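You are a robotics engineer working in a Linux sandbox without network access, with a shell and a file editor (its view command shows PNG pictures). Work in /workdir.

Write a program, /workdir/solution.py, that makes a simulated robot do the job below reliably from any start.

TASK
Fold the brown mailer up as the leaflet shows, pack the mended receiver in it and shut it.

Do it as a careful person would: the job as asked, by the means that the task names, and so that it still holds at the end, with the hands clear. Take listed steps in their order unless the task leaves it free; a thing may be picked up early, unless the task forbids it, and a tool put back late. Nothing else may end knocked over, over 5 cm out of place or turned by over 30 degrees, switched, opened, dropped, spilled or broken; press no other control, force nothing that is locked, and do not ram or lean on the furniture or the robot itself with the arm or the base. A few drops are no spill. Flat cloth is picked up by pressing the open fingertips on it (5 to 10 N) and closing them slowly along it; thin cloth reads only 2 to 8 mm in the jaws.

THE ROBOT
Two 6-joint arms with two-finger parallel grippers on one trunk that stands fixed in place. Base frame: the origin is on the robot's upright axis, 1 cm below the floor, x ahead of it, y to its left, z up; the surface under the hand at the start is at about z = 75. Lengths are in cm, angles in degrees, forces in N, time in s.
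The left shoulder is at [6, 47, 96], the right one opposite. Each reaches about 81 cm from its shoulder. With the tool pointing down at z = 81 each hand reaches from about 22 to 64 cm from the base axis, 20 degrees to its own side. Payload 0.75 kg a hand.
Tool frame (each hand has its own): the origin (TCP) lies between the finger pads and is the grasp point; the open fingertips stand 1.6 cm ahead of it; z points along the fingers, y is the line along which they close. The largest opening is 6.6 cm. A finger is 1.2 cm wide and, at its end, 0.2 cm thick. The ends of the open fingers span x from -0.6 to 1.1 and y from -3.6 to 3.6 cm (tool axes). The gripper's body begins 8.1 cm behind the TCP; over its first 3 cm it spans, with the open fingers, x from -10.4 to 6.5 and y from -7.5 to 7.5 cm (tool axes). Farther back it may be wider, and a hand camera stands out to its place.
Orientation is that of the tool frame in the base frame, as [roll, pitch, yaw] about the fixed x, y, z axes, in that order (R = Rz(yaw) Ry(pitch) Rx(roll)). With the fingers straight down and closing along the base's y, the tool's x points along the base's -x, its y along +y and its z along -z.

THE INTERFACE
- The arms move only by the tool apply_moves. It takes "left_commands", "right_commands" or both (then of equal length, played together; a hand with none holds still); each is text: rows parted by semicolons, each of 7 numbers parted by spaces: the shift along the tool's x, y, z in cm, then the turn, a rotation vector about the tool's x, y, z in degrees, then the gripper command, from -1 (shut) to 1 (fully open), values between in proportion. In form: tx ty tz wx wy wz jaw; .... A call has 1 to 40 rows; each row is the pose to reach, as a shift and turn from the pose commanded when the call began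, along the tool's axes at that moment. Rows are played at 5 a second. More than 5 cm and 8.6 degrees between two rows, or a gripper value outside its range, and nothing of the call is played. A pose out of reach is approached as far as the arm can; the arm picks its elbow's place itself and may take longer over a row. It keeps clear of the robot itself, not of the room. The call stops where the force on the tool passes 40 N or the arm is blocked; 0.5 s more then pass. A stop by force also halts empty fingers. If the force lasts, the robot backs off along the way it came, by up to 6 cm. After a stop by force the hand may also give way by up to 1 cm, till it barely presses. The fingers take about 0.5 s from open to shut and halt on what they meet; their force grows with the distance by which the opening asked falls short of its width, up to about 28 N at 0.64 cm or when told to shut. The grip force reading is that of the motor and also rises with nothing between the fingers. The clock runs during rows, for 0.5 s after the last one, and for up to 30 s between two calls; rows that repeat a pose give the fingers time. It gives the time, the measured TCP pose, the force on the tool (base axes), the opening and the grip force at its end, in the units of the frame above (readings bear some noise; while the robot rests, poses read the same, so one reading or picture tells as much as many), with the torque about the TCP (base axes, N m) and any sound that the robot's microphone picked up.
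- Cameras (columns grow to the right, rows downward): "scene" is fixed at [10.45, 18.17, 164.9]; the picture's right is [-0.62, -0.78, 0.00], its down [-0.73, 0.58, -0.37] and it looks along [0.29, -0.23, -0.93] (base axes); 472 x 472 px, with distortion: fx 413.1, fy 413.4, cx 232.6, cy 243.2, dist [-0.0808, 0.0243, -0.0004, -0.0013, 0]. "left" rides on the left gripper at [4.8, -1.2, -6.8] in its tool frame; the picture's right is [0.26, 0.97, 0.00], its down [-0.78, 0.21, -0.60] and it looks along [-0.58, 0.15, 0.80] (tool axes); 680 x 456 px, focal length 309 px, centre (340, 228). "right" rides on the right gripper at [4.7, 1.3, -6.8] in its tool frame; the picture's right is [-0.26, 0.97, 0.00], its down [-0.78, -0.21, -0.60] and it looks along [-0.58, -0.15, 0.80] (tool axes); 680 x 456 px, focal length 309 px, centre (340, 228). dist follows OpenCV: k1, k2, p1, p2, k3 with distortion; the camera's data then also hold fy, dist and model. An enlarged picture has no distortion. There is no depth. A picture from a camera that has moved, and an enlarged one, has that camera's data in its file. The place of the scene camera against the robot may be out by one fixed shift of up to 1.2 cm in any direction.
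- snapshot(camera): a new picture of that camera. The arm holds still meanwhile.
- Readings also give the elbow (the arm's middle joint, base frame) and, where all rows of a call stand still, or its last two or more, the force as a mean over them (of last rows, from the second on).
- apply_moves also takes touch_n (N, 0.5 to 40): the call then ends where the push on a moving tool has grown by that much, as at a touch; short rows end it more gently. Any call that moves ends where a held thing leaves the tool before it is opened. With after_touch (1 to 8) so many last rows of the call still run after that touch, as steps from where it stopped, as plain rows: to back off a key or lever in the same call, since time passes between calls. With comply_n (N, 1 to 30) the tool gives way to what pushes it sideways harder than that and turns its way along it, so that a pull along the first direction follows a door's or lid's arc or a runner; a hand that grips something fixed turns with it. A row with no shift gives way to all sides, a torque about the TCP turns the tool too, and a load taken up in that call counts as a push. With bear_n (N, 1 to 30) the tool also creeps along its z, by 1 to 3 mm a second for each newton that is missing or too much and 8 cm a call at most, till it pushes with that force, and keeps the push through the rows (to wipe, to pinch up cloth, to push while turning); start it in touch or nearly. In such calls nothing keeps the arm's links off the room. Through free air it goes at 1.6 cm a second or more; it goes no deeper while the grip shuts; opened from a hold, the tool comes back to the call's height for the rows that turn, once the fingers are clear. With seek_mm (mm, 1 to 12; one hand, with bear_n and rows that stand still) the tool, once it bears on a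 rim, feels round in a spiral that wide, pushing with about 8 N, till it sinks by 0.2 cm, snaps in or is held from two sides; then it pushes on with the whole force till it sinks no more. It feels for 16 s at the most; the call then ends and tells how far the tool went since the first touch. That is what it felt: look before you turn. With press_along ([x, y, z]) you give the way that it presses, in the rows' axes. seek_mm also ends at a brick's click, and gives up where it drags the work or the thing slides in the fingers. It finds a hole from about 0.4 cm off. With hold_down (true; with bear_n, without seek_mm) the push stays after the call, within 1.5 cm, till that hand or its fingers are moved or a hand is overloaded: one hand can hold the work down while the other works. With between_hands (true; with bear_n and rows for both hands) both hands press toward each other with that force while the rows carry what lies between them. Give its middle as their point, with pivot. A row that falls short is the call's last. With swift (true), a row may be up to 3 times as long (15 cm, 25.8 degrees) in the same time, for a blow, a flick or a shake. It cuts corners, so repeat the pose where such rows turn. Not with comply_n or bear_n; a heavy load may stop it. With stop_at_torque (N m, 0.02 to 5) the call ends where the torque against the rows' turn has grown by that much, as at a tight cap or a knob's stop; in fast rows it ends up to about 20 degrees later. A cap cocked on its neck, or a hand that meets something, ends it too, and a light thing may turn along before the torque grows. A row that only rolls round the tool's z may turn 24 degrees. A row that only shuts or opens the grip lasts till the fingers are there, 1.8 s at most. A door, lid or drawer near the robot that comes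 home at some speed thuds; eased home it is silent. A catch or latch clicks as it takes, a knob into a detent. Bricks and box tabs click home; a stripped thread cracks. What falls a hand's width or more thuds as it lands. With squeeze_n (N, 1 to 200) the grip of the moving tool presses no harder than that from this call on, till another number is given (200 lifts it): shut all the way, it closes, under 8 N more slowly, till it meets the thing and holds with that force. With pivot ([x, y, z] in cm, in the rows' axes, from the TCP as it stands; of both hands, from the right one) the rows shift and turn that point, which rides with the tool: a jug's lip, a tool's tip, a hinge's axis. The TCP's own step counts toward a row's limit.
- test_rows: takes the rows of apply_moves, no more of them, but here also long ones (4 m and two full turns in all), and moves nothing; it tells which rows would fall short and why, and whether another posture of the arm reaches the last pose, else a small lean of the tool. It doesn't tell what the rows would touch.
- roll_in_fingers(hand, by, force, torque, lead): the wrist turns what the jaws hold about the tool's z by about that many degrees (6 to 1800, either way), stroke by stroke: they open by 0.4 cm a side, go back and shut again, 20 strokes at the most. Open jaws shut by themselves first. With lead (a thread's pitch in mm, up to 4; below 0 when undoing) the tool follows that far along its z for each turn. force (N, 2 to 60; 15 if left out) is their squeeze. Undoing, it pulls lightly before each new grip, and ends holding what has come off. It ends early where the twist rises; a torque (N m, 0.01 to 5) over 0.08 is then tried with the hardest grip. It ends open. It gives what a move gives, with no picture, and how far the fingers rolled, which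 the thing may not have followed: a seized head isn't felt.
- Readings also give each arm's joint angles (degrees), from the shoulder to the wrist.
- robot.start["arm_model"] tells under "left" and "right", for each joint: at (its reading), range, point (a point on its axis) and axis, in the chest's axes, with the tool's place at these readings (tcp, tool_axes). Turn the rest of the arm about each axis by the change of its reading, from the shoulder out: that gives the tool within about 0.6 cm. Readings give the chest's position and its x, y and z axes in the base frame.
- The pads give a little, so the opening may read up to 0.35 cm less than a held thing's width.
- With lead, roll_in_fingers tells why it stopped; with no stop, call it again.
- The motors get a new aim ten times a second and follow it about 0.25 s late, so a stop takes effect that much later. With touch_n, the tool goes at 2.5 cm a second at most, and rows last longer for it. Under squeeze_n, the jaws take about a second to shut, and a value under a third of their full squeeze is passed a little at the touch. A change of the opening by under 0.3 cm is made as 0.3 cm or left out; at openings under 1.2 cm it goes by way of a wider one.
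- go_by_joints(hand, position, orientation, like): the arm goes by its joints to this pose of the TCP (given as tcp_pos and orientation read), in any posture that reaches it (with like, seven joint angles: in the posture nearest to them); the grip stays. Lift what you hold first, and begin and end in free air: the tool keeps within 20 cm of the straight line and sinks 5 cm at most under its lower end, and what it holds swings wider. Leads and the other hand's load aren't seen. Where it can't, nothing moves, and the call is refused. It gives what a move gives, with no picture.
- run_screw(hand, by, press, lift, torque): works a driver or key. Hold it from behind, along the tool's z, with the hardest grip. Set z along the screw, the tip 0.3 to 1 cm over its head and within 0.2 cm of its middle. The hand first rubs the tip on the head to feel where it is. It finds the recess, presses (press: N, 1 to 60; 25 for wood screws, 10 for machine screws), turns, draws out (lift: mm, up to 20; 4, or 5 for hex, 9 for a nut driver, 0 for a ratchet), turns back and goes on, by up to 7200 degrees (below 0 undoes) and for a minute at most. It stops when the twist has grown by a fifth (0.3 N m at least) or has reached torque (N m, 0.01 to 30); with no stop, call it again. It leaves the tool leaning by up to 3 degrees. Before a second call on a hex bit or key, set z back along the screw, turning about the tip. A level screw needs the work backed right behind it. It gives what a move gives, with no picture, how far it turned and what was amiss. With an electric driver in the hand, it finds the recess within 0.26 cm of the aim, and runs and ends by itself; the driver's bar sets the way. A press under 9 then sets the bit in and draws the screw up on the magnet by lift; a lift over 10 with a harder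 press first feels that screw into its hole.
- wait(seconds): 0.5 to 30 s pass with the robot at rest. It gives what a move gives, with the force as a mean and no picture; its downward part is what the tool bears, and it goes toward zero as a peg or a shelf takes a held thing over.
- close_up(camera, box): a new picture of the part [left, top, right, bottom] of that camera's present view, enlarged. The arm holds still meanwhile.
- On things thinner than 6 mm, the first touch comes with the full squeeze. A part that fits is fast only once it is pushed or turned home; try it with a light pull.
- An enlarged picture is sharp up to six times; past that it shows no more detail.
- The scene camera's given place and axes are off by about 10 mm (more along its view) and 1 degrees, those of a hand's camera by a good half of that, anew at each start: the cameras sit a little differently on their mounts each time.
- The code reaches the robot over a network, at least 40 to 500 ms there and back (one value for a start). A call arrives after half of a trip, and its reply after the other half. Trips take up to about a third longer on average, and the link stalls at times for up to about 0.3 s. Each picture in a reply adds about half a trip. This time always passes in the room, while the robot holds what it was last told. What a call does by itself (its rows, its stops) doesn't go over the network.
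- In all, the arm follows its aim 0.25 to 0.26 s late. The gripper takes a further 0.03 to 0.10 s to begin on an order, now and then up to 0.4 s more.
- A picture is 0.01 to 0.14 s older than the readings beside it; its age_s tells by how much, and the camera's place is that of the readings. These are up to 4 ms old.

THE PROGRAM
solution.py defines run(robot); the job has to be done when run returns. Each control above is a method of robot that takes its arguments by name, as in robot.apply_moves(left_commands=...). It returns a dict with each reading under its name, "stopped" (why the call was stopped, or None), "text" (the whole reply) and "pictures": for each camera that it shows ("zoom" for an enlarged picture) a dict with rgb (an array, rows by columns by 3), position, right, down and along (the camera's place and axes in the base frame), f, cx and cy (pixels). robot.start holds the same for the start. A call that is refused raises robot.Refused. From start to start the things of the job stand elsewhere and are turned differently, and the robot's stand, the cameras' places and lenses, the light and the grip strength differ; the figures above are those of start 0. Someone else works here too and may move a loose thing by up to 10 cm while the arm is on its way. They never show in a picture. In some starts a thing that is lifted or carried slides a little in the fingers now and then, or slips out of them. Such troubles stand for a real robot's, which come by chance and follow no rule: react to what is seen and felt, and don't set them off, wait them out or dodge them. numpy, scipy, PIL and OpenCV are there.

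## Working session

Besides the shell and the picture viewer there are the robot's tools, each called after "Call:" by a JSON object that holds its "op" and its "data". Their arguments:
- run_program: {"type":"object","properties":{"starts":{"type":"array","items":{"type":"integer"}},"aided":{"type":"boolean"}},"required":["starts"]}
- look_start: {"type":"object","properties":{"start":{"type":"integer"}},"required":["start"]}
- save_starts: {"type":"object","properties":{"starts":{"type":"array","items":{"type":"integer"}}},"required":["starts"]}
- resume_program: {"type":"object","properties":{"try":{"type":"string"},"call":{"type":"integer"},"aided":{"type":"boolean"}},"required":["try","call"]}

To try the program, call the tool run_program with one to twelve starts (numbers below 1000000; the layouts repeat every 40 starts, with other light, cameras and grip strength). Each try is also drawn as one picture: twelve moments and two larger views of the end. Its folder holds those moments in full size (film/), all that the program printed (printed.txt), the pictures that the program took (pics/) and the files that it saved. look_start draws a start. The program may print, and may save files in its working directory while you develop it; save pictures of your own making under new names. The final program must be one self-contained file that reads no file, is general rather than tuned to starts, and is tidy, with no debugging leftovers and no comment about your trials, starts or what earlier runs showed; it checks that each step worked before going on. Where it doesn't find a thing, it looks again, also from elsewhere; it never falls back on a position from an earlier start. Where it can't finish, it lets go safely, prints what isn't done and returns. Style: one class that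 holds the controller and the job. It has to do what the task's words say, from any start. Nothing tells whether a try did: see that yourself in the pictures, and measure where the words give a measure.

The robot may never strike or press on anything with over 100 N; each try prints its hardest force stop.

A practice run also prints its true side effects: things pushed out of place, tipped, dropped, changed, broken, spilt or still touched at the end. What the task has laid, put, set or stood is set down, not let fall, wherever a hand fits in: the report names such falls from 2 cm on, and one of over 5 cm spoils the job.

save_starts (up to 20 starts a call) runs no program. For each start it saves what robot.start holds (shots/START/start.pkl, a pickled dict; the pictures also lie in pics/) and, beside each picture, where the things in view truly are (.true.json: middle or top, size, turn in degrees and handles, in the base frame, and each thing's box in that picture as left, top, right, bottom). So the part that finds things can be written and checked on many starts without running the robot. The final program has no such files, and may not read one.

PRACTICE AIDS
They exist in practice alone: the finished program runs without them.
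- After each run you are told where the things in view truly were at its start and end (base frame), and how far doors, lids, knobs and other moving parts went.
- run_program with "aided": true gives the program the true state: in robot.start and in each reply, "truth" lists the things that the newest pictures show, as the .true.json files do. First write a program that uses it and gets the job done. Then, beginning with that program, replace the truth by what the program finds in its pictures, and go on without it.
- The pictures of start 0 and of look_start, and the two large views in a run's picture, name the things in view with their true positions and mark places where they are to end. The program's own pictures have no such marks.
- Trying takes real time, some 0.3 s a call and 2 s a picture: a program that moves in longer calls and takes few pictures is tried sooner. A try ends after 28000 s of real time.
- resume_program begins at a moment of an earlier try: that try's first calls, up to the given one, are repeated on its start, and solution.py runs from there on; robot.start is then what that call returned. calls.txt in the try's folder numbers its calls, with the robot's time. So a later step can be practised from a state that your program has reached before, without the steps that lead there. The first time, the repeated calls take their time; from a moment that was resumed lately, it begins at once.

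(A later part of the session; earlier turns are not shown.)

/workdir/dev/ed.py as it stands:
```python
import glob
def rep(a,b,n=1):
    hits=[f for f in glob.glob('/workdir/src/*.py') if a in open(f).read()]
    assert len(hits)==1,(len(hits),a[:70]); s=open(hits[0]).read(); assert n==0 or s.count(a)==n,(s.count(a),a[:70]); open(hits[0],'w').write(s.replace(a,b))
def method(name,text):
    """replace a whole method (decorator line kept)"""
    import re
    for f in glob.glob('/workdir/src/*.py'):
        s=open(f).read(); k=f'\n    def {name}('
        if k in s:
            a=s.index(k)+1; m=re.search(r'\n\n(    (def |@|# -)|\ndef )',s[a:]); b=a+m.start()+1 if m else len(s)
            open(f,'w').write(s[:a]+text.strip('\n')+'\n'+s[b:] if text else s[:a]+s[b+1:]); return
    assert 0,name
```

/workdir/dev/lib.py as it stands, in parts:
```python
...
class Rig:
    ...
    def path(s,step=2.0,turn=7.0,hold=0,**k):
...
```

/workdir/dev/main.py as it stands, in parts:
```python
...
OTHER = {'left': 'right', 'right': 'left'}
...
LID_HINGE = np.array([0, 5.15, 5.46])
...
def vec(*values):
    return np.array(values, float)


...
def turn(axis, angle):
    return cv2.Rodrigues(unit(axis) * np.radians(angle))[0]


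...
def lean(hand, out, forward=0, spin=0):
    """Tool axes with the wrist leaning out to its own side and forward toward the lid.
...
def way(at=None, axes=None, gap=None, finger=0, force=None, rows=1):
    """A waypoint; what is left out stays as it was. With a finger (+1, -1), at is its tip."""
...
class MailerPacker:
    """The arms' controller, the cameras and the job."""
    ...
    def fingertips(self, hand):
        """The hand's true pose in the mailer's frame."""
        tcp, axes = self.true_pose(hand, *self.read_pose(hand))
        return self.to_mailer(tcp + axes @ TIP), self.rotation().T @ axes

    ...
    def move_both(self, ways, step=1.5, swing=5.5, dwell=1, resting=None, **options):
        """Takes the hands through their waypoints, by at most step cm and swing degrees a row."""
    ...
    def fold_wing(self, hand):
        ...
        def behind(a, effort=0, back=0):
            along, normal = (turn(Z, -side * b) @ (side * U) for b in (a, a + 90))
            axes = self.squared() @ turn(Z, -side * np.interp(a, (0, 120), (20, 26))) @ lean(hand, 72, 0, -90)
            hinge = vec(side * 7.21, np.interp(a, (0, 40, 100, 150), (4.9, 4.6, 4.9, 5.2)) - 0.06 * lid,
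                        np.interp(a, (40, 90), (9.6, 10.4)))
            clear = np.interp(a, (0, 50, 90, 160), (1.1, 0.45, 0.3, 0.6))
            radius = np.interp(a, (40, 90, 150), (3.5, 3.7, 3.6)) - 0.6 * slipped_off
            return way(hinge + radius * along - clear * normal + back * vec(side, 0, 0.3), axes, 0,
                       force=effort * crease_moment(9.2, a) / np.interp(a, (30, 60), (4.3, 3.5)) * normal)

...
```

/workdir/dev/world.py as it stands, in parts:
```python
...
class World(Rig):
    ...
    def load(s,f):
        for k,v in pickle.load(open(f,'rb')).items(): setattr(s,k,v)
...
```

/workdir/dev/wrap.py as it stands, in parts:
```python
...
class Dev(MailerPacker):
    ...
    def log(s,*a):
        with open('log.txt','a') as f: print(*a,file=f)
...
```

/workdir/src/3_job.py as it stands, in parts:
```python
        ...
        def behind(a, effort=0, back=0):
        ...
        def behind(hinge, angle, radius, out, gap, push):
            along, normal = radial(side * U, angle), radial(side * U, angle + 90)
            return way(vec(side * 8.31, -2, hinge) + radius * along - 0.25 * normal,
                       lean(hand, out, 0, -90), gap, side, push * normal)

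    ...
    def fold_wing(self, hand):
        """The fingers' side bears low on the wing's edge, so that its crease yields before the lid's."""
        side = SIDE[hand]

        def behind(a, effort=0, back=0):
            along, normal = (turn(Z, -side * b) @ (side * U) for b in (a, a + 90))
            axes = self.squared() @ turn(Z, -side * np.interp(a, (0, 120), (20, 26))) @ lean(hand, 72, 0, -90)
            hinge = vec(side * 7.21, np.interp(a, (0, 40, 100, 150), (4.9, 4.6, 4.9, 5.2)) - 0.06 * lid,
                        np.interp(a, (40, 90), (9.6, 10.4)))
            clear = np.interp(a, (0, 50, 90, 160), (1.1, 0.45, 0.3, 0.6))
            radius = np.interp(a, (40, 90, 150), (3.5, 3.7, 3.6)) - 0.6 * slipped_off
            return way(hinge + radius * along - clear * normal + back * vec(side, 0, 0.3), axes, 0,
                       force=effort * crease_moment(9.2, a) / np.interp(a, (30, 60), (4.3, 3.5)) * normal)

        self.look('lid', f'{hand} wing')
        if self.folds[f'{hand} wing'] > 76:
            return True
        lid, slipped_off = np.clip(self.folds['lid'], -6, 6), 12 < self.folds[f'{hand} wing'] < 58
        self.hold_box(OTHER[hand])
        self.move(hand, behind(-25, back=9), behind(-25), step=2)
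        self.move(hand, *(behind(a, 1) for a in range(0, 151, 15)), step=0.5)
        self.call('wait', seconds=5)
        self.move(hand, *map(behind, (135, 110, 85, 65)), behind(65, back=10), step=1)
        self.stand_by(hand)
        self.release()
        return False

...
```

View /workdir/tmp/a.png

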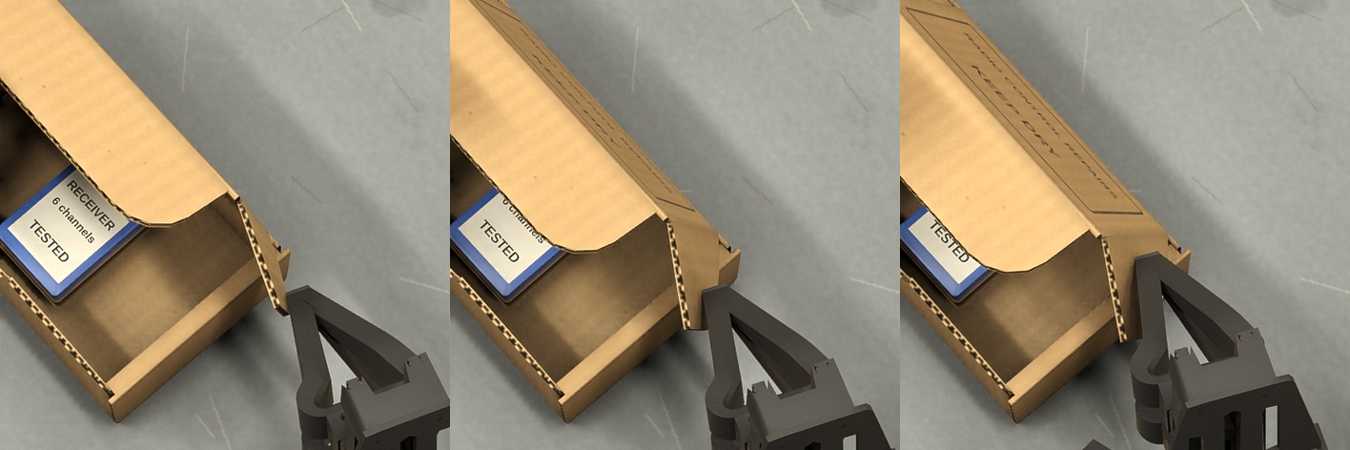

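```bash
cd /workdir; ./dryall wing 2>&1 | cut -c1-260; cp src/3_job.py tmp/3_job_114.py; python3 - <<'E'
import sys; sys.path.insert(0,'dev')
from ed import *
rep("np.interp(a, (0, 120), (20, 26))","np.interp(a, (0, 40, 80, 130), (20, 38, 38, 26))")
E
echo; ./dryall wing 2>&1 | cut -c1-260
```

```text
right wing fold_wing:1476 r wheels -0.1

left wing fold_wing:1477 l q4 3.0
right wing fold_wing:1476 r wheels -0.1
right wing fold_wing:1477 r jump -358.6; r q4 -4.9
right wing fold_wing:1479 r jump -357.7; r q4 -4.7
```

```bash
cd /workdir; cp tmp/3_job_114.py src/3_job.py; cat > dev/x_wing.py <<'E'
class Exp(Dev):
    def move(s,hand,*points,**o):
        if len(points)==11:
            for i,p in enumerate(points[:9]):
                MailerPacker.move_both(s,{hand:[p],OTHER[hand]:[way()]},dwell=0,resting=OTHER[hand],**o)
                m=s.T['brown mailer']; w=s.T[f'brown mailer {hand} lid wing']; c=(np.array(w['centre'])-m['centre'])@turn(Z,m['yaw'])+.15*Z-LID_HINGE
                a=w['now']; lid=np.degrees(np.arctan2(-c[1],c[2])-np.arcsin(1.8*np.sin(np.radians(a))/np.hypot(*c[1:])))
                s.log('     a',15*i,'tip',s.fingertips(hand)[0],'w',a,'lid',round(lid),c,m['centre'],m['tilt'],f'brown mailer {hand} lid wing' in s.seen)
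            points=points[9:]
        super().move(hand,*points,**o)
    def achieve(s,name,step,*a):
        step(*a); return False
E
./build dev "resume='114_start57/step14',until=15,cls=Exp" dev/x_wing.py
```

```text
(no output)
```

Call:
{"op": "resume_program", "data": {"try": "114_start57", "call": 319, "aided": true}}

```text
start 57: the program ran to its end; ended at 960 s after 24 calls; force stops 0; side effects: none; picture: runs/116_start57/film.png
truly, at the start (base frame, cm): brown mailer middle [37.3, 1.2, 73.6], turned -65.0 degrees; mended receiver middle [35.2, -26.5, 74.6], turned 86.0 degrees; brown mailer inside top [37.7, 1.3, 73.7], turned -65.0 degrees; brown mailer left outer wall middle [32.7, 11.1, 73.6], turned to -0.0 degrees (shut 90.0, open 0.0); brown mailer front wall middle [30.3, -2.1, 73.6], turned to 0.0 degrees (shut 90.0, open 0.0); brown mailer left front ear middle [26.1, 7.2, 73.6], turned to -0.0 degrees (shut 90.0, open 0.0); brown mailer left wall top middle [31.5, 13.9, 73.6], turned to -0.0 degrees (shut 90.0, open 0.0); brown mailer left back ear middle [40.0, 13.6, 73.6], turned to 0.0 degrees (shut 90.0, open 0.0); brown mailer back wall middle [44.4, 4.4, 73.6], turned to -0.0 degrees (shut 90.0, open 0.0); brown mailer left inner wall middle [30.3, 16.5, 73.6], turned to -0.0 degrees (shut 90.0, open 0.0); brown mailer right front ear middle [34.7, -11.3, 73.6], turned to -0.0 degrees (shut 90.0, open 0.0); brown mailer right inner wall middle [44.4, -14.2, 73.6], turned to -0.0 degrees (shut 90.0, open 0.0); brown mailer right wall top middle [43.2, -11.5, 73.6], turned to -0.0 degrees (shut 90.0, open 0.0); brown mailer right outer wall middle [42.0, -8.8, 73.6], turned to -0.0 degrees (shut 90.0,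 open 0.0); brown mailer left lid wing middle [47.6, 15.9, 73.6], turned to 0.0 degrees (shut 90.0, open 0.0); brown mailer lid middle [51.4, 7.6, 73.6], turned to -0.0 degrees (shut 90.0, open 0.0)
truly, at the end (base frame, cm): brown mailer middle [37.1, 4.3, 73.6], turned -90.0 degrees; mended receiver middle [36.7, 4.0, 74.9], turned -89.0 degrees; brown mailer inside top [37.5, 4.3, 73.7], turned -90.0 degrees; brown mailer right lid wing middle [40.7, -4.8, 83.8], turned to 20.9 degrees (shut 90.0, open 0.0); brown mailer left lid wing middle [39.6, 11.6, 83.6], turned to 85.7 degrees (shut 90.0, open 0.0); brown mailer left wall top middle [37.2, 12.3, 78.9], turned to 86.9 degrees (shut 90.0, open 0.0); brown mailer right wall top middle [37.0, -3.8, 78.8], turned to 94.3 degrees (shut 90.0, open 0.0); brown mailer tuck flap middle [38.7, 4.3, 89.8], turned to 53.6 degrees (shut 90.0, open 0.0); brown mailer right outer wall middle [37.0, -4.1, 76.2], turned to 89.5 degrees (shut 90.0, open 0.0); brown mailer left outer wall middle [37.2, 12.6, 76.2], turned to 89.5 degrees (shut 90.0, open 0.0); brown mailer left inner wall middle [37.2, 11.9, 76.3], turned to 92.3 degrees (shut 90.0, open 0.0); brown mailer right inner wall middle [37.0, -3.4, 76.2], turned to 84.9 degrees (shut 90.0, open 0.0); brown mailer left front ear middle [34.2, 12.3, 76.1], turned to 89.4 degrees (shut 90.0, open 0.0); brown mailer right front ear middle [34.1, -3.7, 76.1], turned to 89.4 degrees (shut 90.0, open 0.0); brown mailer right back ear middle [39.9, -3.8, 76.0], turned to 89.4 degrees (shut 90.0, open 0.0); brown mailer left back ear middle [40.0, 12.3, 76.0], turned to 89.4 degrees (shut 90.0, open 0.0)
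truly, parts that move: brown mailer left outer wall turns from 90 (shut) to 0 (open) degrees: -0 at the start, -0 to 89.5 on the way, 89.5 at the end; brown mailer front wall turns from 90 (shut) to 0 (open) degrees: 0 at the start, 0 to 91.4 on the way, 90.2 at the end; brown mailer left front ear turns from 90 (shut) to 0 (open) degrees: -0 at the start, -0 to 89.4 on the way, 89.4 at the end; brown mailer left wall top turns from 90 (shut) to 0 (open) degrees: -0 at the start, -0 to 86.9 on the way, 86.9 at the end; brown mailer left back ear turns from 90 (shut) to 0 (open) degrees: 0 at the start, 0 to 89.4 on the way, 89.4 at the end; brown mailer back wall turns from 90 (shut) to 0 (open) degrees: -0 at the start, -0 to 91.1 on the way, 90.7 at the end; brown mailer left inner wall turns from 90 (shut) to 0 (open) degrees: -0 at the start, -0 to 92.3 on the way, 92.3 at the end; brown mailer right front ear turns from 90 (shut) to 0 (open) degrees: -0 at the start, -0 to 89.5 on the way, 89.4 at the end
Not done: folding the right wing
```

```bash
cd /workdir; grep -E " a |fold_wing|END|CRASH" runs/116_start57/log.txt | cut -c1-170
```

```text
    . 327 fold_wing r[ 0.1  0.1 -0.1]g0.0
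     a 0 tip [10.84  5.78  9.57] w 0.7 lid 5 [ 9.1  -0.45  4.99] [37.1, 4.3, 73.6] 0 True
     a 15 tip [10.6   4.06  9.54] w 11.0 lid 12 [ 9.   -1.45  4.99] [37.1, 4.3, 73.6] 0 True
     a 30 tip [10.28  2.78  9.45] w 24.1 lid 16 [ 8.9  -2.15  4.89] [37.1, 4.3, 73.7] 1 True
     a 45 tip [9.96 2.17 9.85] w 29.9 lid 20 [ 8.8  -2.65  4.69] [37.1, 4.3, 73.7] 2 True
     a 60 tip [ 9.45  1.75 10.26] w 35.3 lid 23 [ 8.7  -3.05  4.59] [37.1, 4.3, 73.7] 2 True
     a 75 tip [ 8.74  1.65 10.61] w 44.1 lid 24 [ 8.6  -3.35  4.39] [37.1, 4.3, 73.7] 2 True
     a 90 tip [ 8.06  1.99 11.  ] w 36.2 lid 28 [ 8.7  -3.45  4.29] [37.1, 4.3, 73.7] 2 True
     a 105 tip [ 7.51  2.51 10.84] w 35.4 lid 28 [ 8.7  -3.45  4.19] [37.1, 4.3, 73.7] 1 True
     a 120 tip [ 6.89  3.01 10.69] w 38.2 lid 27 [ 8.7  -3.35  4.19] [37.1, 4.4, 73.6] 1 True
    . 337 fold_wing r[1.4 1.7 0.1]g0.0 LID=21 rw=41
    . 339 fold_wing r[ 0.  -0.1  0.1]g0.0 LID=9 rw=21
END n343 clock960 real76 FW=90 BW=91 LID=8 tk=54 lfe=89 lbe=89 lw=86 lO=90 lT=87 lI=92 rfe=89 rbe=89 rw=21 rO=90 rT=94 rI=85
```

```bash
cd /workdir; python3 - <<'E'
import sys; sys.path.insert(0,'dev')
from ed import *
rep("np.interp(a, (0, 120), (20, 26))","np.interp(a, (0, 30, 120), (24, 29, 26))")
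rep("np.interp(a, (0, 40, 100, 150), (4.9, 4.6, 4.9, 5.2)) - 0.06 * lid","np.interp(a, (0, 40, 100, 150), (4.9, 4.8, 4.9, 5.2)) - 0.06 * lid")
rep("np.interp(a, (40, 90), (9.6, 10.4)))","np.interp(a, (55, 115), (8.3, 10.3)))")
rep("np.interp(a, (40, 90, 150), (3.5, 3.7, 3.6)) - 0.6 * slipped_off","np.interp(a, (45, 110), (2.6, 3.6 - 0.4 * slipped_off))")
E
./dryall wing | cut -c1-200; ./build dev "resume='114_start57/step14',until=15,cls=Exp" dev/x_wing.py
```

```text
right wing fold_wing:1476 r wheels -0.9
right wing fold_wing:1479 r wheels -0.6
```

Call:
{"op": "resume_program", "data": {"try": "114_start57", "call": 319, "aided": true}}

```text
start 57: the program ran to its end; ended at 959 s after 24 calls; force stops 0; side effects: none; picture: runs/117_start57/film.png
truly, at the start (base frame, cm): brown mailer middle [37.3, 1.2, 73.6], turned -65.0 degrees; mended receiver middle [35.2, -26.5, 74.6], turned 86.0 degrees; brown mailer inside top [37.7, 1.3, 73.7], turned -65.0 degrees; brown mailer left outer wall middle [32.7, 11.1, 73.6], turned to -0.0 degrees (shut 90.0, open 0.0); brown mailer front wall middle [30.3, -2.1, 73.6], turned to 0.0 degrees (shut 90.0, open 0.0); brown mailer left front ear middle [26.1, 7.2, 73.6], turned to -0.0 degrees (shut 90.0, open 0.0); brown mailer left wall top middle [31.5, 13.9, 73.6], turned to -0.0 degrees (shut 90.0, open 0.0); brown mailer left back ear middle [40.0, 13.6, 73.6], turned to 0.0 degrees (shut 90.0, open 0.0); brown mailer back wall middle [44.4, 4.4, 73.6], turned to -0.0 degrees (shut 90.0, open 0.0); brown mailer left inner wall middle [30.3, 16.5, 73.6], turned to -0.0 degrees (shut 90.0, open 0.0); brown mailer right front ear middle [34.7, -11.3, 73.6], turned to -0.0 degrees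 (shut 90.0, open 0.0); brown mailer right inner wall middle [44.4, -14.2, 73.6], turned to -0.0 degrees (shut 90.0, open 0.0); brown mailer right wall top middle [43.2, -11.5, 73.6], turned to -0.0 degrees (shut 90.0, open 0.0); brown mailer right outer wall middle [42.0, -8.8, 73.6], turned to -0.0 degrees (shut 90.0, open 0.0); brown mailer left lid wing middle [47.6, 15.9, 73.6], turned to 0.0 degrees (shut 90.0, open 0.0); brown mailer lid middle [51.4, 7.6, 73.6], turned to -0.0 degrees (shut 90.0, open 0.0)
truly, at the end (base frame, cm): brown mailer middle [37.3, 4.3, 73.6], turned -90.0 degrees; mended receiver middle [36.9, 4.0, 74.9], turned -89.0 degrees; brown mailer inside top [37.7, 4.3, 73.7], turned -90.0 degrees; brown mailer right lid wing middle [41.0, -4.7, 83.8], turned to 21.9 degrees (shut 90.0, open 0.0); brown mailer left lid wing middle [39.7, 11.6, 83.6], turned to 85.7 degrees (shut 90.0, open 0.0); brown mailer left wall top middle [37.3, 12.3, 78.9], turned to 86.9 degrees (shut 90.0, open 0.0); brown mailer right wall top middle [37.3, -3.8, 78.8], turned to 94.3 degrees (shut 90.0, open 0.0); brown mailer tuck flap middle [38.9, 4.3, 89.8], turned to 53.6 degrees (shut 90.0, open 0.0); brown mailer left outer wall middle [37.3, 12.6, 76.2], turned to 89.5 degrees (shut 90.0, open 0.0); brown mailer right outer wall middle [37.3, -4.1, 76.2], turned to 89.5 degrees (shut 90.0, open 0.0); brown mailer left inner wall middle [37.3, 11.9, 76.3], turned to 92.3 degrees (shut 90.0, open 0.0); brown mailer left front ear middle [34.4, 12.3, 76.1], turned to 89.4 degrees (shut 90.0, open 0.0); brown mailer right inner wall middle [37.3, -3.4, 76.2], turned to 84.9 degrees (shut 90.0, open 0.0); brown mailer right front ear middle [34.4, -3.8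, 76.1], turned to 89.4 degrees (shut 90.0, open 0.0); brown mailer left back ear middle [40.1, 12.3, 76.0], turned to 89.4 degrees (shut 90.0, open 0.0); brown mailer right back ear middle [40.2, -3.7, 76.0], turned to 89.4 degrees (shut 90.0, open 0.0)
truly, parts that move: brown mailer left outer wall turns from 90 (shut) to 0 (open) degrees: -0 at the start, -0 to 89.5 on the way, 89.5 at the end; brown mailer front wall turns from 90 (shut) to 0 (open) degrees: 0 at the start, 0 to 91.4 on the way, 90.3 at the end; brown mailer left front ear turns from 90 (shut) to 0 (open) degrees: -0 at the start, -0 to 89.4 on the way, 89.4 at the end; brown mailer left wall top turns from 90 (shut) to 0 (open) degrees: -0 at the start, -0 to 86.9 on the way, 86.9 at the end; brown mailer left back ear turns from 90 (shut) to 0 (open) degrees: 0 at the start, 0 to 89.4 on the way, 89.4 at the end; brown mailer back wall turns from 90 (shut) to 0 (open) degrees: -0 at the start, -0 to 91.1 on the way, 90.8 at the end; brown mailer left inner wall turns from 90 (shut) to 0 (open) degrees: -0 at the start, -0 to 92.3 on the way, 92.3 at the end; brown mailer right front ear turns from 90 (shut) to 0 (open) degrees: -0 at the start, -0 to 89.5 on the way, 89.4 at the end
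Not done: folding the right wing
```

```bash
cd /workdir; grep -E " a |fold_wing|END|CRASH" runs/117_start57/log.txt | cut -c1-170
```

```text
    . 327 fold_wing r[ 0.1  0.1 -0.1]g0.0
     a 0 tip [9.91 5.85 8.34] w 2.4 lid 5 [ 9.1  -0.55  4.99] [37.0, 4.3, 73.6] 0 True
     a 15 tip [9.91 4.59 8.19] w 13.3 lid 11 [ 9.1  -1.35  4.89] [37.0, 4.3, 73.6] 0 True
     a 30 tip [9.54 3.44 8.11] w 27.9 lid 14 [ 8.9  -2.05  4.89] [37.0, 4.3, 73.6] 1 True
     a 45 tip [9.4  2.96 8.24] w 33.6 lid 16 [ 8.8  -2.45  4.79] [37.0, 4.3, 73.7] 1 True
     a 60 tip [9.1  2.66 8.79] w 36.6 lid 20 [ 8.8  -2.85  4.69] [37.0, 4.3, 73.7] 2 True
     a 75 tip [8.83 2.51 9.28] w 37.9 lid 22 [ 8.7  -3.05  4.59] [37.0, 4.3, 73.7] 2 True
     a 90 tip [8.3  2.55 9.89] w 37.0 lid 25 [ 8.8  -3.25  4.49] [37.0, 4.3, 73.7] 2 True
     a 105 tip [ 7.75  2.77 10.41] w 37.1 lid 25 [ 8.8  -3.25  4.39] [37.0, 4.3, 73.7] 2 True
     a 120 tip [ 7.    3.15 10.62] w 38.4 lid 25 [ 8.7  -3.25  4.39] [37.0, 4.3, 73.6] 1 True
    . 337 fold_wing r[1.5 1.9 0.2]g0.0 LID=19 rw=41
    . 339 fold_wing r[-0.  -0.1  0.1]g0.0 LID=9 rw=22
END n343 clock959 real76 FW=90 BW=91 LID=7 tk=54 lfe=89 lbe=89 lw=86 lO=90 lT=87 lI=92 rfe=89 rbe=89 rw=22 rO=90 rT=94 rI=85
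```

```bash
cd /workdir; for d in runs/114_* runs/111_* runs/109_*; do echo $d $(grep -c "fold_wing r" $d/log.txt) $(grep -c "fold_wing l" $d/log.txt) $(python3 - $d <<'E'
import pickle,sys,os
f=sys.argv[1]+'/step14.pkl'
if os.path.exists(f):
    T=pickle.load(open(f,'rb'))['T']
    print(*[f"{n[0]}{n.split()[1][0]}={T['brown mailer '+n]['now']}" for n in('left wall top','left inner wall','right wall top','right inner wall','back wall') if 'brown mailer '+n in T])
E
) $(grep -E "fold_wing r" $d/log.txt | sed -n 2p | cut -c20-) $(grep -A1 "== 14" $d/log.txt | grep -o "LID=[-0-9]*"); done
```

```text
runs/114_start55 3 3 lw=91.9 li=87.3 rw=94.1 ri=85.1 bw=89.4 r[0.3 0.5 0.1]g0.0 LID=2 rw=150 LID=4
runs/114_start57 6 3 lw=86.9 li=92.3 rw=94.3 ri=84.9 bw=89.3 r[1.5 1.8 0.1]g0.0 LID=19 rw=41 LID=4
runs/114_start58 3 3 lw=80.6 li=98.5 rw=91.3 ri=88.0 bw=89.3 r[0.2 0.3 0.2]g0.0 LID=-5 rw=146 LID=-2
runs/114_start59 3 3 lw=83.6 li=95.6 rw=88.0 ri=91.2 bw=89.4 r[0.3 0.6 0.2]g0.0 rw=150 LID=5
runs/114_start62 6 3 lw=88.4 li=90.8 rw=86.3 ri=92.9 bw=89.3 r[1.7 2.3 0.2]g0.0 LID=22 rw=43 LID=5
runs/114_start63 3 3 lw=85.2 li=94.0 rw=86.0 ri=93.2 bw=89.3 r[0.1 0.3 0.1]g0.0 LID=-3 rw=152 LID=0
runs/114_start64 3 3 lw=92.4 li=86.8 rw=87.6 ri=91.7 bw=89.3 r[0.1 0.4 0.4]g0.0 rw=152 LID=1
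runs/114_start65 3 3 lw=80.5 li=98.6 rw=84.9 ri=94.3 bw=89.4 r[0.4 0.5 0.2]g0.0 LID=-4 rw=144 LID=-2
runs/114_start66 6 3 lw=89.4 li=89.8 rw=86.3 ri=92.9 bw=89.3 r[1.5 2.1 0.2]g0.0 LID=20 lw=89 rw=44 LID=5
runs/114_start67 3 3 lw=88.2 li=91.0 rw=85.5 ri=93.7 bw=89.3 r[0.2 0.5 0.4]g0.0 rw=150 LID=4
runs/114_start68 3 3 lw=89.2 li=90.1 rw=91.7 ri=87.5 bw=89.3 r[0.3 0.5 0.4]g0.0 rw=149 LID=5
runs/114_start69 3 3 lw=80.5 li=98.6 rw=86.5 ri=92.7 bw=89.3 r[0.4 0.7 0.1]g0.0 LID=1 rw=141 LID=4
runs/111_start10 3 3 lw=82.7 li=96.5 rw=91.2 ri=88.0 bw=89.3 r[0.2 0.4 0.2]g0.0 rw=149 LID=5
runs/111_start11 3 3 lw=85.1 li=94.1 rw=85.6 ri=93.6 bw=89.3 r[0.4 0.7 0.3]g0.0 rw=150 LID=4
runs/111_start13 3 3 lw=92.4 li=86.8 rw=86.7 ri=92.5 bw=89.3 r[0.5 0.7 0.2]g0.0 rw=146 LID=7
runs/111_start14 3 3 lw=90.7 li=88.5 rw=94.3 ri=84.9 bw=89.3 r[0.3 0.7 0.3]g0.0 LID=-5 rw=152 LID=-0
runs/111_start21 3 3 lw=91.0 li=88.2 rw=87.4 ri=91.8 bw=89.3 r[0.1 0.4 0.3]g0.0 rw=150 LID=-2
runs/111_start4 3 3 lw=92.4 li=86.8 rw=90.9 ri=88.3 bw=89.3 r[0.4 0.5 0.1]g0.0 LID=2 rw=144 LID=5
runs/111_start5 3 3 lw=87.8 li=91.5 rw=94.2 ri=85.0 bw=89.3 r[0.1 0.5 0.5]g0.0 LID=-4 rw=150 LID=-0
runs/111_start6 3 3 lw=90.2 li=89.0 rw=93.2 ri=86.1 bw=89.3 r[0.3 0.2 0.2]g0.0 LID=2 rw=140 LID=5
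runs/111_start7 3 3 lw=81.0 li=98.1 rw=88.4 ri=90.8 bw=89.3 r[0.4 0.6 0.2]g0.0 rw=151 LID=5
runs/111_start9 3 3 lw=85.9 li=93.3 rw=93.8 ri=85.4 bw=89.3 r[0.2 0.5 0.2]g0.0 LID=-1 rw=144 LID=2
runs/109_start0 3 3 lw=92.9 li=86.3 rw=85.6 ri=93.6 bw=89.3 r[0.3 0.6 0.2]g0.0 LID=2 rw=149 LID=4
runs/109_start1 3 3 lw=84.8 li=94.4 rw=93.2 ri=86.0 bw=89.5 r[0.3 0.4 0.2]g0.0 rw=154 LID=6
runs/109_start2 3 3 lw=87.2 li=92.0 rw=92.9 ri=86.3 bw=89.3 r[0.2 0.5 0.3]g0.0 rw=152 LID=5
runs/109_start21 18 3 lw=90.6 li=88.6 rw=91.7 ri=87.5 bw=89.3 r[0.2 0.5 0.3]g0.0 rw=29 LID=-2
runs/109_start33 3 3 lw=93.5 li=85.7 rw=86.2 ri=93.0 bw=89.3 r[0.8 1. 0.2]g0.0 rw=145 LID=5
runs/109_start36 3 3 lw=92.5 li=86.7 rw=91.3 ri=87.9 bw=89.3 r[0.2 0.3 0.1]g0.0 rw=147 LID=5
runs/109_start5 0 0
runs/109_start8 3 3 lw=81.5 li=97.7 rw=89.6 ri=89.6 bw=89.3 r[0.3 0.6 0.2]g0.0 rw=145 LID=-0
```

```bash
cd /workdir; cp tmp/3_job_114.py src/3_job.py; python3 - <<'E'
import sys; sys.path.insert(0,'dev')
from ed import *
rep("np.interp(a, (0, 120), (20, 26))) @ lean(hand, 72, 0, -90)","np.interp(a, (0, 45, 120), (18, 29, 26))) @ lean(hand, 70)")
rep("np.interp(a, (0, 40, 100, 150), (4.9, 4.6, 4.9, 5.2)) - 0.06 * lid","np.interp(a, (0, 40, 100, 150), (4.9, 4.6, 4.8, 5.2)) - 0.06 * lid")
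rep("np.interp(a, (40, 90), (9.6, 10.4)))","np.interp(a, (50, 110), (9.5, 10.2)))")
rep("np.interp(a, (0, 50, 90, 160), (1.1, 0.45, 0.3, 0.6))\n            radius = np.interp(a, (40, 90, 150), (3.5, 3.7, 3.6))","np.interp(a, (0, 50, 90, 160), (1.1, 0.4, 0.25, 0.4))\n            radius = np.interp(a, (40, 90, 150), (3.4, 3.7, 3.6))")
rep("back * vec(side, 0, 0.3)","back * vec(side, 0, 0.8)")
rep("behind(-25, back=9)","behind(-25, back=5)")
rep("behind(65, back=10), step=1)\n        self.stand_by","behind(65, back=7), step=1)\n        self.stand_by")
E
./dryall wing | cut -c1-200; sed -n 1,200p dev/dry.py | cut -c1-200
```

```text
left wing fold_wing:1477 l q6 2.1
left wing fold_wing:1479 l q6 2.1
right wing fold_wing:1477 r q6 2.3
right wing fold_wing:1479 r q6 2.3
right wing travel:430 r jump -58.5
"""dry run: kinematic checks of the whole job with nominal folds"""
import sys; sys.path.insert(0,'/workdir/dev')
from wrap import *
import box
HH=.5
class Fake:
    class Refused(Exception): pass
    def __init__(s):
        s.start={'text':'','stopped':None,'clock':0}
        for h,y in (('left',22),('right',-10)): s.start.update({h+'_tcp_pos':[35,y,104],h+'_orientation':[180,0,180],h+'_finger_gap':6.6})
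    def __getattr__(s,n): return lambda **k:s.start
OLD={k:(v if v[-1] not in 'OTI' or v=='LID' else v.upper()) for k,v in ABBR.items()}
class Dry(MailerPacker):
    def __init__(s,foot,seam,pose,recv,slope=0,errs=None,dyaw=0,card=False):
        s.dyaw=dyaw
        super().__init__(Fake()); s.arm_errors=pickle.load(open('/workdir/dev/errs.pkl','rb')).get(errs,s.arm_errors); s.leaflet=vec(foot,-slope); s.table_side=vec(seam-35*slope,slope); s.true=pose; s
    def warn(s,k,v,lim):
        fr=[f for f in traceback.extract_stack() if f.filename.endswith('main.py') and f.name not in('move','move_both','spin_to','stand_by','withdraw')][-1]
        key=(s.cur,f'{fr.name}:{fr.lineno}',k)
        if v<lim: s.out[key]=min(s.out.get(key,99),round(float(v),1))
    def interpolate(s,ways,step,swing):
        rows=super().interpolate(ways,step,swing); N=len(next(iter(rows.values())))
        for i in range(N-1,-1,-2):
            P={h:(rows[h][i] if h in rows else s.aim[h])[:3] for h in HANDS}
            for h in rows:
                p,R,g=P[h]; q=s.joints_for(h,p,R); Q=np.vstack([a for a,_ in box.hulls(h,round(g*2)/2)])@R.T+p; x,y,z=(s.to_base(Q)-s.origin[2]*Z).T
                for k,v,l in (('leaflet',np.maximum(s.leaflet_x(y)+.27*z-x,s.side_y(x)+18-y).min(),.8),('wheels',np.maximum(y-s.side_y(x)+4,z-8).min(),0)): s.warn(h[0]+' '+k,v,l)
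                if h in s.prev: s.warn(h[0]+' jump',-abs(q-s.prev[h]).max() if i<N-1 else 0,-40)
                s.prev[h]=q
                if h=='right' and 'receiver' not in s.cur and 'finding' not in s.cur: s.env.append((s.cur,np.c_[x,y,z][z<3.4]))
                if s.card and step>=1.5 and 'fold' in s.cur+'fold'*('tuck' in s.cur or 'lid' in s.cur or 'pack' in s.cur):
                    for w in box.card_clear(h,p,R,g,{OLD[k]:v for k,v in s.folds.items() if k in OLD},.3).split():
                        if 'table' not in w: s.warn(h[0]+' '+w.split('@')[0],float(w.split(':')[1]),.3)
        s.ends={h:r[-1] for h,r in rows.items()}
        return rows
    def play(s,rows,**k):
        N=len(next(iter(rows.values())))
        for i in range(N-1,-1,-2):
            C={h:rows[h][i] if h in rows else (*s.command[h],s.aim[h][2]) for h in HANDS}
            P={h:(t+R@TIP-s.origin[2]*Z+9*Z,R,g) for h,(t,R,g) in C.items()}
            if i%4<2 and np.linalg.norm(P['left'][0]-P['right'][0])<32: c=box.clearance(P); s.warn(c[1],c[0],HH)
            for h in rows:
                t,R,g=C[h]; q=s.inverse(h,t,R); d=99
                for (Q,_),r in zip(box.hulls(h,6.5),(1.4,1.4,1.4,.5,1.4,1)):
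                    Q=Q@R.T+t+R@TIP; d=min(d,np.hypot(np.maximum(Q[:,0]-16.6,0),np.maximum(Q[:,2]-82.8,0)).min()-r)
                for k_,v,l in (('lift',70-q[1],1),('elbow',q[2],22),('q4',175-abs(q[3]),4),('q5',q[4],7),('q6',175-abs(q[5]),4),('body',d,1.5)): s.warn(h[0]+' '+k_,v,l)
        for h,L in rows.items():
            P=[s.command[h]]+[l[:2] for l in L]
            s.warn('row cm',5-max(np.linalg.norm(a[0]-b[0]) for a,b in zip(P,P[1:])),.3); s.warn('row deg',8.6-max(np.degrees(Rotation.from_matrix(a[1].T@b[1]).magnitude()) for a,b in zip(P,P[1:])),.2
            s.command[h]=L[-1][:2]; g=s.ends[h][2]
            t,R=s.forward(h,s.joints_for(h,*s.ends[h][:2]))[:2]
            s.reading.update({h+'_tcp_pos':t,h+'_orientation':Rotation.from_matrix(R).as_euler('xyz',degrees=True),h+'_finger_gap':4.34 if g==0 and 'receiver' in s.cur else max(g,.2)})
    def snapshot(s,c): return {'camera':c}
    def look(s,*a,**k):
        if abs(s.yaw+90)<.1: s.reframe(s.origin[0]-.4,s.origin[1],-90+s.dyaw)
    def find_blank(s,v): s.reframe(*s.true); return True
    def fit_arms(s,v): return True
    fit_mount=note_table_colour=survey_table=look
    def spot_receiver(s,v,*a): return s.recv
    def set_receiver_down(s,at): super().set_receiver_down(at); R=s.rotation()@s.aim['right'][1]; s.recv=(*s.to_base(at)[:2],np.degrees(np.arctan2(R[1,1],R[0,1]))); s.parked=getattr(s,'parked',s.recv)
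    def move_both(s,ways,**k):
        f=sys._getframe(1)
        super().move_both(ways,**k)
        if f.f_code.co_name in('lay_out_blank','drag') and 'ends' in f.f_locals: s.laid=f.f_locals['goal']
    def call(s,c,**k):
        if c=='wait':
            f=sys._getframe(1); n=f.f_code.co_name; L=f.f_locals
            s.folds.update({'bend_front_wall':lambda:{'front':87},'fold_back_wall':lambda:{'back':82,'lid':6,'front':75},'sweep_ear':lambda:{f"{L['hand']} {'back' if L['end']>0 else 'front'} ear":87},
        return super().call(c,**k)
    def crack_front_wall(s): super().crack_front_wall(); s.folds['front']=15
    def crack_back_wall(s): super().crack_back_wall(); s.folds['back']=34
    def latch_side_wall(s,h): s.folds.update(zip([h+' outer',h+' top',h+' inner'],(90,82,98))); s.clicked=True; super().latch_side_wall(h); s.clicked=True
    def crease_tuck(s): r=super().crease_tuck(); s.folds['tuck']=51; return r
    def lower_lid(s): super().lower_lid(); s.folds.update(lid=90,tuck=92)
    def let_go(s): raise
    def achieve(s,name,*a): s.cur=name; return super().achieve(name,*a)
    def near_parked(s):
        out={}
        for n,Q in s.env:
            if len(Q):
                d=abs((Q-[*s.parked[:2],1.2])@turn(Z,s.parked[2]))-RECEIVER/2; out[n]=min(out.get(n,99),round(float(d.max(1).min()),1))
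        return {k:v for k,v in out.items() if v<1.5}
if __name__=='__main__':
    g=Dry(*eval(sys.argv[1])); g.work(); print('laid',g.laid,'parked',np.round(g.parked),g.near_parked())
    by={}
    for (a,b,c),v in g.out.items(): by.setdefault((a,b),[]).append(f'{c} {v}')
    for (a,b),v in by.items(): print(a.split(' ',2)[-1],b,'; '.join(v))
```

```bash
cd /workdir; python3 - <<'E'
import sys; sys.path.insert(0,'dev')
from ed import *
rep("(18, 29, 26))) @ lean(hand, 70)","(18, 28, 26))) @ lean(hand, 70, 0, -12)")
E
python3 - <<'E'
import sys; sys.path.insert(0,'/workdir/dev')
from main import *
for sp in (0,-8,-12,-25,-45): print(sp, lean('right',70,0,sp).round(2).T.tolist())
E
./dryall wing | cut -c1-200
```

```text
0 [[0.34, 0.0, -0.94], [0.0, -1.0, 0.0], [-0.94, -0.0, -0.34]]
-8 [[0.34, -0.05, -0.94], [-0.02, -1.0, 0.05], [-0.94, -0.0, -0.34]]
-12 [[0.34, -0.07, -0.94], [-0.02, -1.0, 0.07], [-0.94, -0.0, -0.34]]
-25 [[0.34, -0.16, -0.93], [-0.05, -0.99, 0.15], [-0.94, -0.0, -0.34]]
-45 [[0.32, -0.32, -0.89], [-0.11, -0.95, 0.3], [-0.94, -0.0, -0.34]]
right wing travel:430 r jump -55.3
```

```bash
cd /workdir; sed -i 's/(18, 28, 26))) @ lean(hand, 70, 0, -12)/(18, 29, 26))) @ lean(hand, 70, 0, -20)/' src/3_job.py; ./dryall wing | cut -c1-200; ./build dev "resume='114_start57/step14',until=15,cls=Exp" dev/x_wing.py
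```

```text
right wing travel:430 r jump -56.0
```

Call:
{"op": "resume_program", "data": {"try": "114_start57", "call": 319, "aided": true}}

```text
start 57: the program ran to its end; ended at 956 s after 24 calls; force stops 0; side effects: none; picture: runs/118_start57/film.png
truly, at the start (base frame, cm): brown mailer middle [37.3, 1.2, 73.6], turned -65.0 degrees; mended receiver middle [35.2, -26.5, 74.6], turned 86.0 degrees; brown mailer inside top [37.7, 1.3, 73.7], turned -65.0 degrees; brown mailer left outer wall middle [32.7, 11.1, 73.6], turned to -0.0 degrees (shut 90.0, open 0.0); brown mailer front wall middle [30.3, -2.1, 73.6], turned to 0.0 degrees (shut 90.0, open 0.0); brown mailer left front ear middle [26.1, 7.2, 73.6], turned to -0.0 degrees (shut 90.0, open 0.0); brown mailer left wall top middle [31.5, 13.9, 73.6], turned to -0.0 degrees (shut 90.0, open 0.0); brown mailer left back ear middle [40.0, 13.6, 73.6], turned to 0.0 degrees (shut 90.0, open 0.0); brown mailer back wall middle [44.4, 4.4, 73.6], turned to -0.0 degrees (shut 90.0, open 0.0); brown mailer left inner wall middle [30.3, 16.5, 73.6], turned to -0.0 degrees (shut 90.0, open 0.0); brown mailer right front ear middle [34.7, -11.3, 73.6], turned to -0.0 degrees (shut 90.0, open 0.0); brown mailer right inner wall middle [44.4, -14.2, 73.6], turned to -0.0 degrees (shut 90.0, open 0.0); brown mailer right wall top middle [43.2, -11.5, 73.6], turned to -0.0 degrees (shut 90.0, open 0.0); brown mailer right outer wall middle [42.0, -8.8, 73.6], turned to -0.0 degrees (shut 90.0, open 0.0); brown mailer left lid wing middle [47.6, 15.9, 73.6], turned to 0.0 degrees (shut 90.0, open 0.0); brown mailer lid middle [51.4, 7.6, 73.6], turned to -0.0 degrees (shut 90.0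, open 0.0)
truly, at the end (base frame, cm): brown mailer middle [37.2, 4.3, 73.6], turned -90.0 degrees; mended receiver middle [36.8, 4.1, 74.9], turned -89.0 degrees; brown mailer inside top [37.6, 4.3, 73.7], turned -90.0 degrees; brown mailer right lid wing middle [40.3, -3.0, 83.8], turned to 87.6 degrees (shut 90.0, open 0.0); brown mailer left lid wing middle [40.2, 11.7, 83.8], turned to 85.7 degrees (shut 90.0, open 0.0); brown mailer right wall top middle [37.3, -3.7, 78.8], turned to 94.3 degrees (shut 90.0, open 0.0); brown mailer left wall top middle [37.2, 12.3, 78.9], turned to 86.9 degrees (shut 90.0, open 0.0); brown mailer tuck flap middle [39.9, 4.3, 90.0], turned to 53.6 degrees (shut 90.0, open 0.0); brown mailer right outer wall middle [37.3, -4.0, 76.2], turned to 89.5 degrees (shut 90.0, open 0.0); brown mailer left outer wall middle [37.2, 12.7, 76.2], turned to 89.5 degrees (shut 90.0, open 0.0); brown mailer right inner wall middle [37.3, -3.3, 76.2], turned to 84.9 degrees (shut 90.0, open 0.0); brown mailer left inner wall middle [37.2, 12.0, 76.3], turned to 92.3 degrees (shut 90.0, open 0.0); brown mailer right front ear middle [34.4, -3.7, 76.1], turned to 89.4 degrees (shut 90.0, open 0.0); brown mailer left front ear middle [34.3, 12.3, 76.1], turned to 89.4 degrees (shut 90.0, open 0.0); brown mailer right back ear middle [40.2, -3.7, 76.1], turned to 89.4 degrees (shut 90.0, open 0.0); brown mailer left back ear middle [40.2, 12.3, 76.1], turned to 89.4 degrees (shut 90.0, open 0.0)
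truly, parts that move: brown mailer left outer wall turns from 90 (shut) to 0 (open) degrees: -0 at the start, -0 to 89.5 on the way, 89.5 at the end; brown mailer front wall turns from 90 (shut) to 0 (open) degrees: 0 at the start, 0 to 91.4 on the way, 90.3 at the end; brown mailer left front ear turns from 90 (shut) to 0 (open) degrees: -0 at the start, -0 to 89.4 on the way, 89.4 at the end; brown mailer left wall top turns from 90 (shut) to 0 (open) degrees: -0 at the start, -0 to 86.9 on the way, 86.9 at the end; brown mailer left back ear turns from 90 (shut) to 0 (open) degrees: 0 at the start, 0 to 89.4 on the way, 89.4 at the end; brown mailer back wall turns from 90 (shut) to 0 (open) degrees: -0 at the start, -0 to 89.4 on the way, 89.2 at the end; brown mailer left inner wall turns from 90 (shut) to 0 (open) degrees: -0 at the start, -0 to 92.3 on the way, 92.3 at the end; brown mailer right front ear turns from 90 (shut) to 0 (open) degrees: -0 at the start, -0 to 89.5 on the way, 89.4 at the end
Not done: folding the right wing
```

```bash
cd /workdir; grep -E " a |fold_wing|END|CRASH|!!" runs/118_start57/log.txt | cut -c1-170
```

```text
    . 327 fold_wing r[ 0.2  0.1 -0. ]g0.0
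     a 0 tip [10.72  5.76  9.62] w 0.7 lid 4 [ 9.1  -0.35  4.99] [37.0, 4.3, 73.6] 0 True
     a 15 tip [10.48  3.93  9.49] w 10.7 lid 11 [ 9.1  -1.25  4.89] [37.0, 4.3, 73.6] 0 True
     a 30 tip [10.2   2.72  9.33] w 25.4 lid 13 [ 8.9  -1.95  4.89] [37.0, 4.3, 73.6] 1 True
     a 45 tip [9.8  1.79 9.32] w 37.8 lid 15 [ 8.7  -2.45  4.89] [37.0, 4.3, 73.7] 2 True
     a 60 tip [9.31 1.31 9.53] w 48.2 lid 15 [ 8.5  -2.65  4.79] [37.0, 4.3, 73.7] 2 True
     a 75 tip [8.48 1.12 9.97] w 60.9 lid 14 [ 8.1  -2.85  4.79] [37.0, 4.3, 73.7] 2 True
     a 90 tip [7.69 1.06 9.99] w 77.8 lid 14 [ 7.6  -2.95  4.69] [37.1, 4.3, 73.7] 1 True
     a 105 tip [ 6.53  0.96 10.1 ] w 101.6 lid 9 [ 6.85 -2.57  4.69] [37.1, 4.4, 73.6] 0 True
     a 120 tip [ 5.71  1.45 10.21] w 117.0 lid 6 [ 6.35 -2.16  4.89] [37.2, 4.4, 73.6] 0 True
    . 337 fold_wing r[ 0.3  0.3 -0. ]g0.0 LID=0 rw=149
    . 339 fold_wing r[ 0.  -0.1  0.1]g0.0 LID=4 rw=88
END n343 clock956 real81 FW=90 BW=89 LID=5 tk=54 lfe=89 lbe=89 lw=86 lO=90 lT=87 lI=92 rfe=89 rbe=89 rw=88 rO=90 rT=94 rI=85
```

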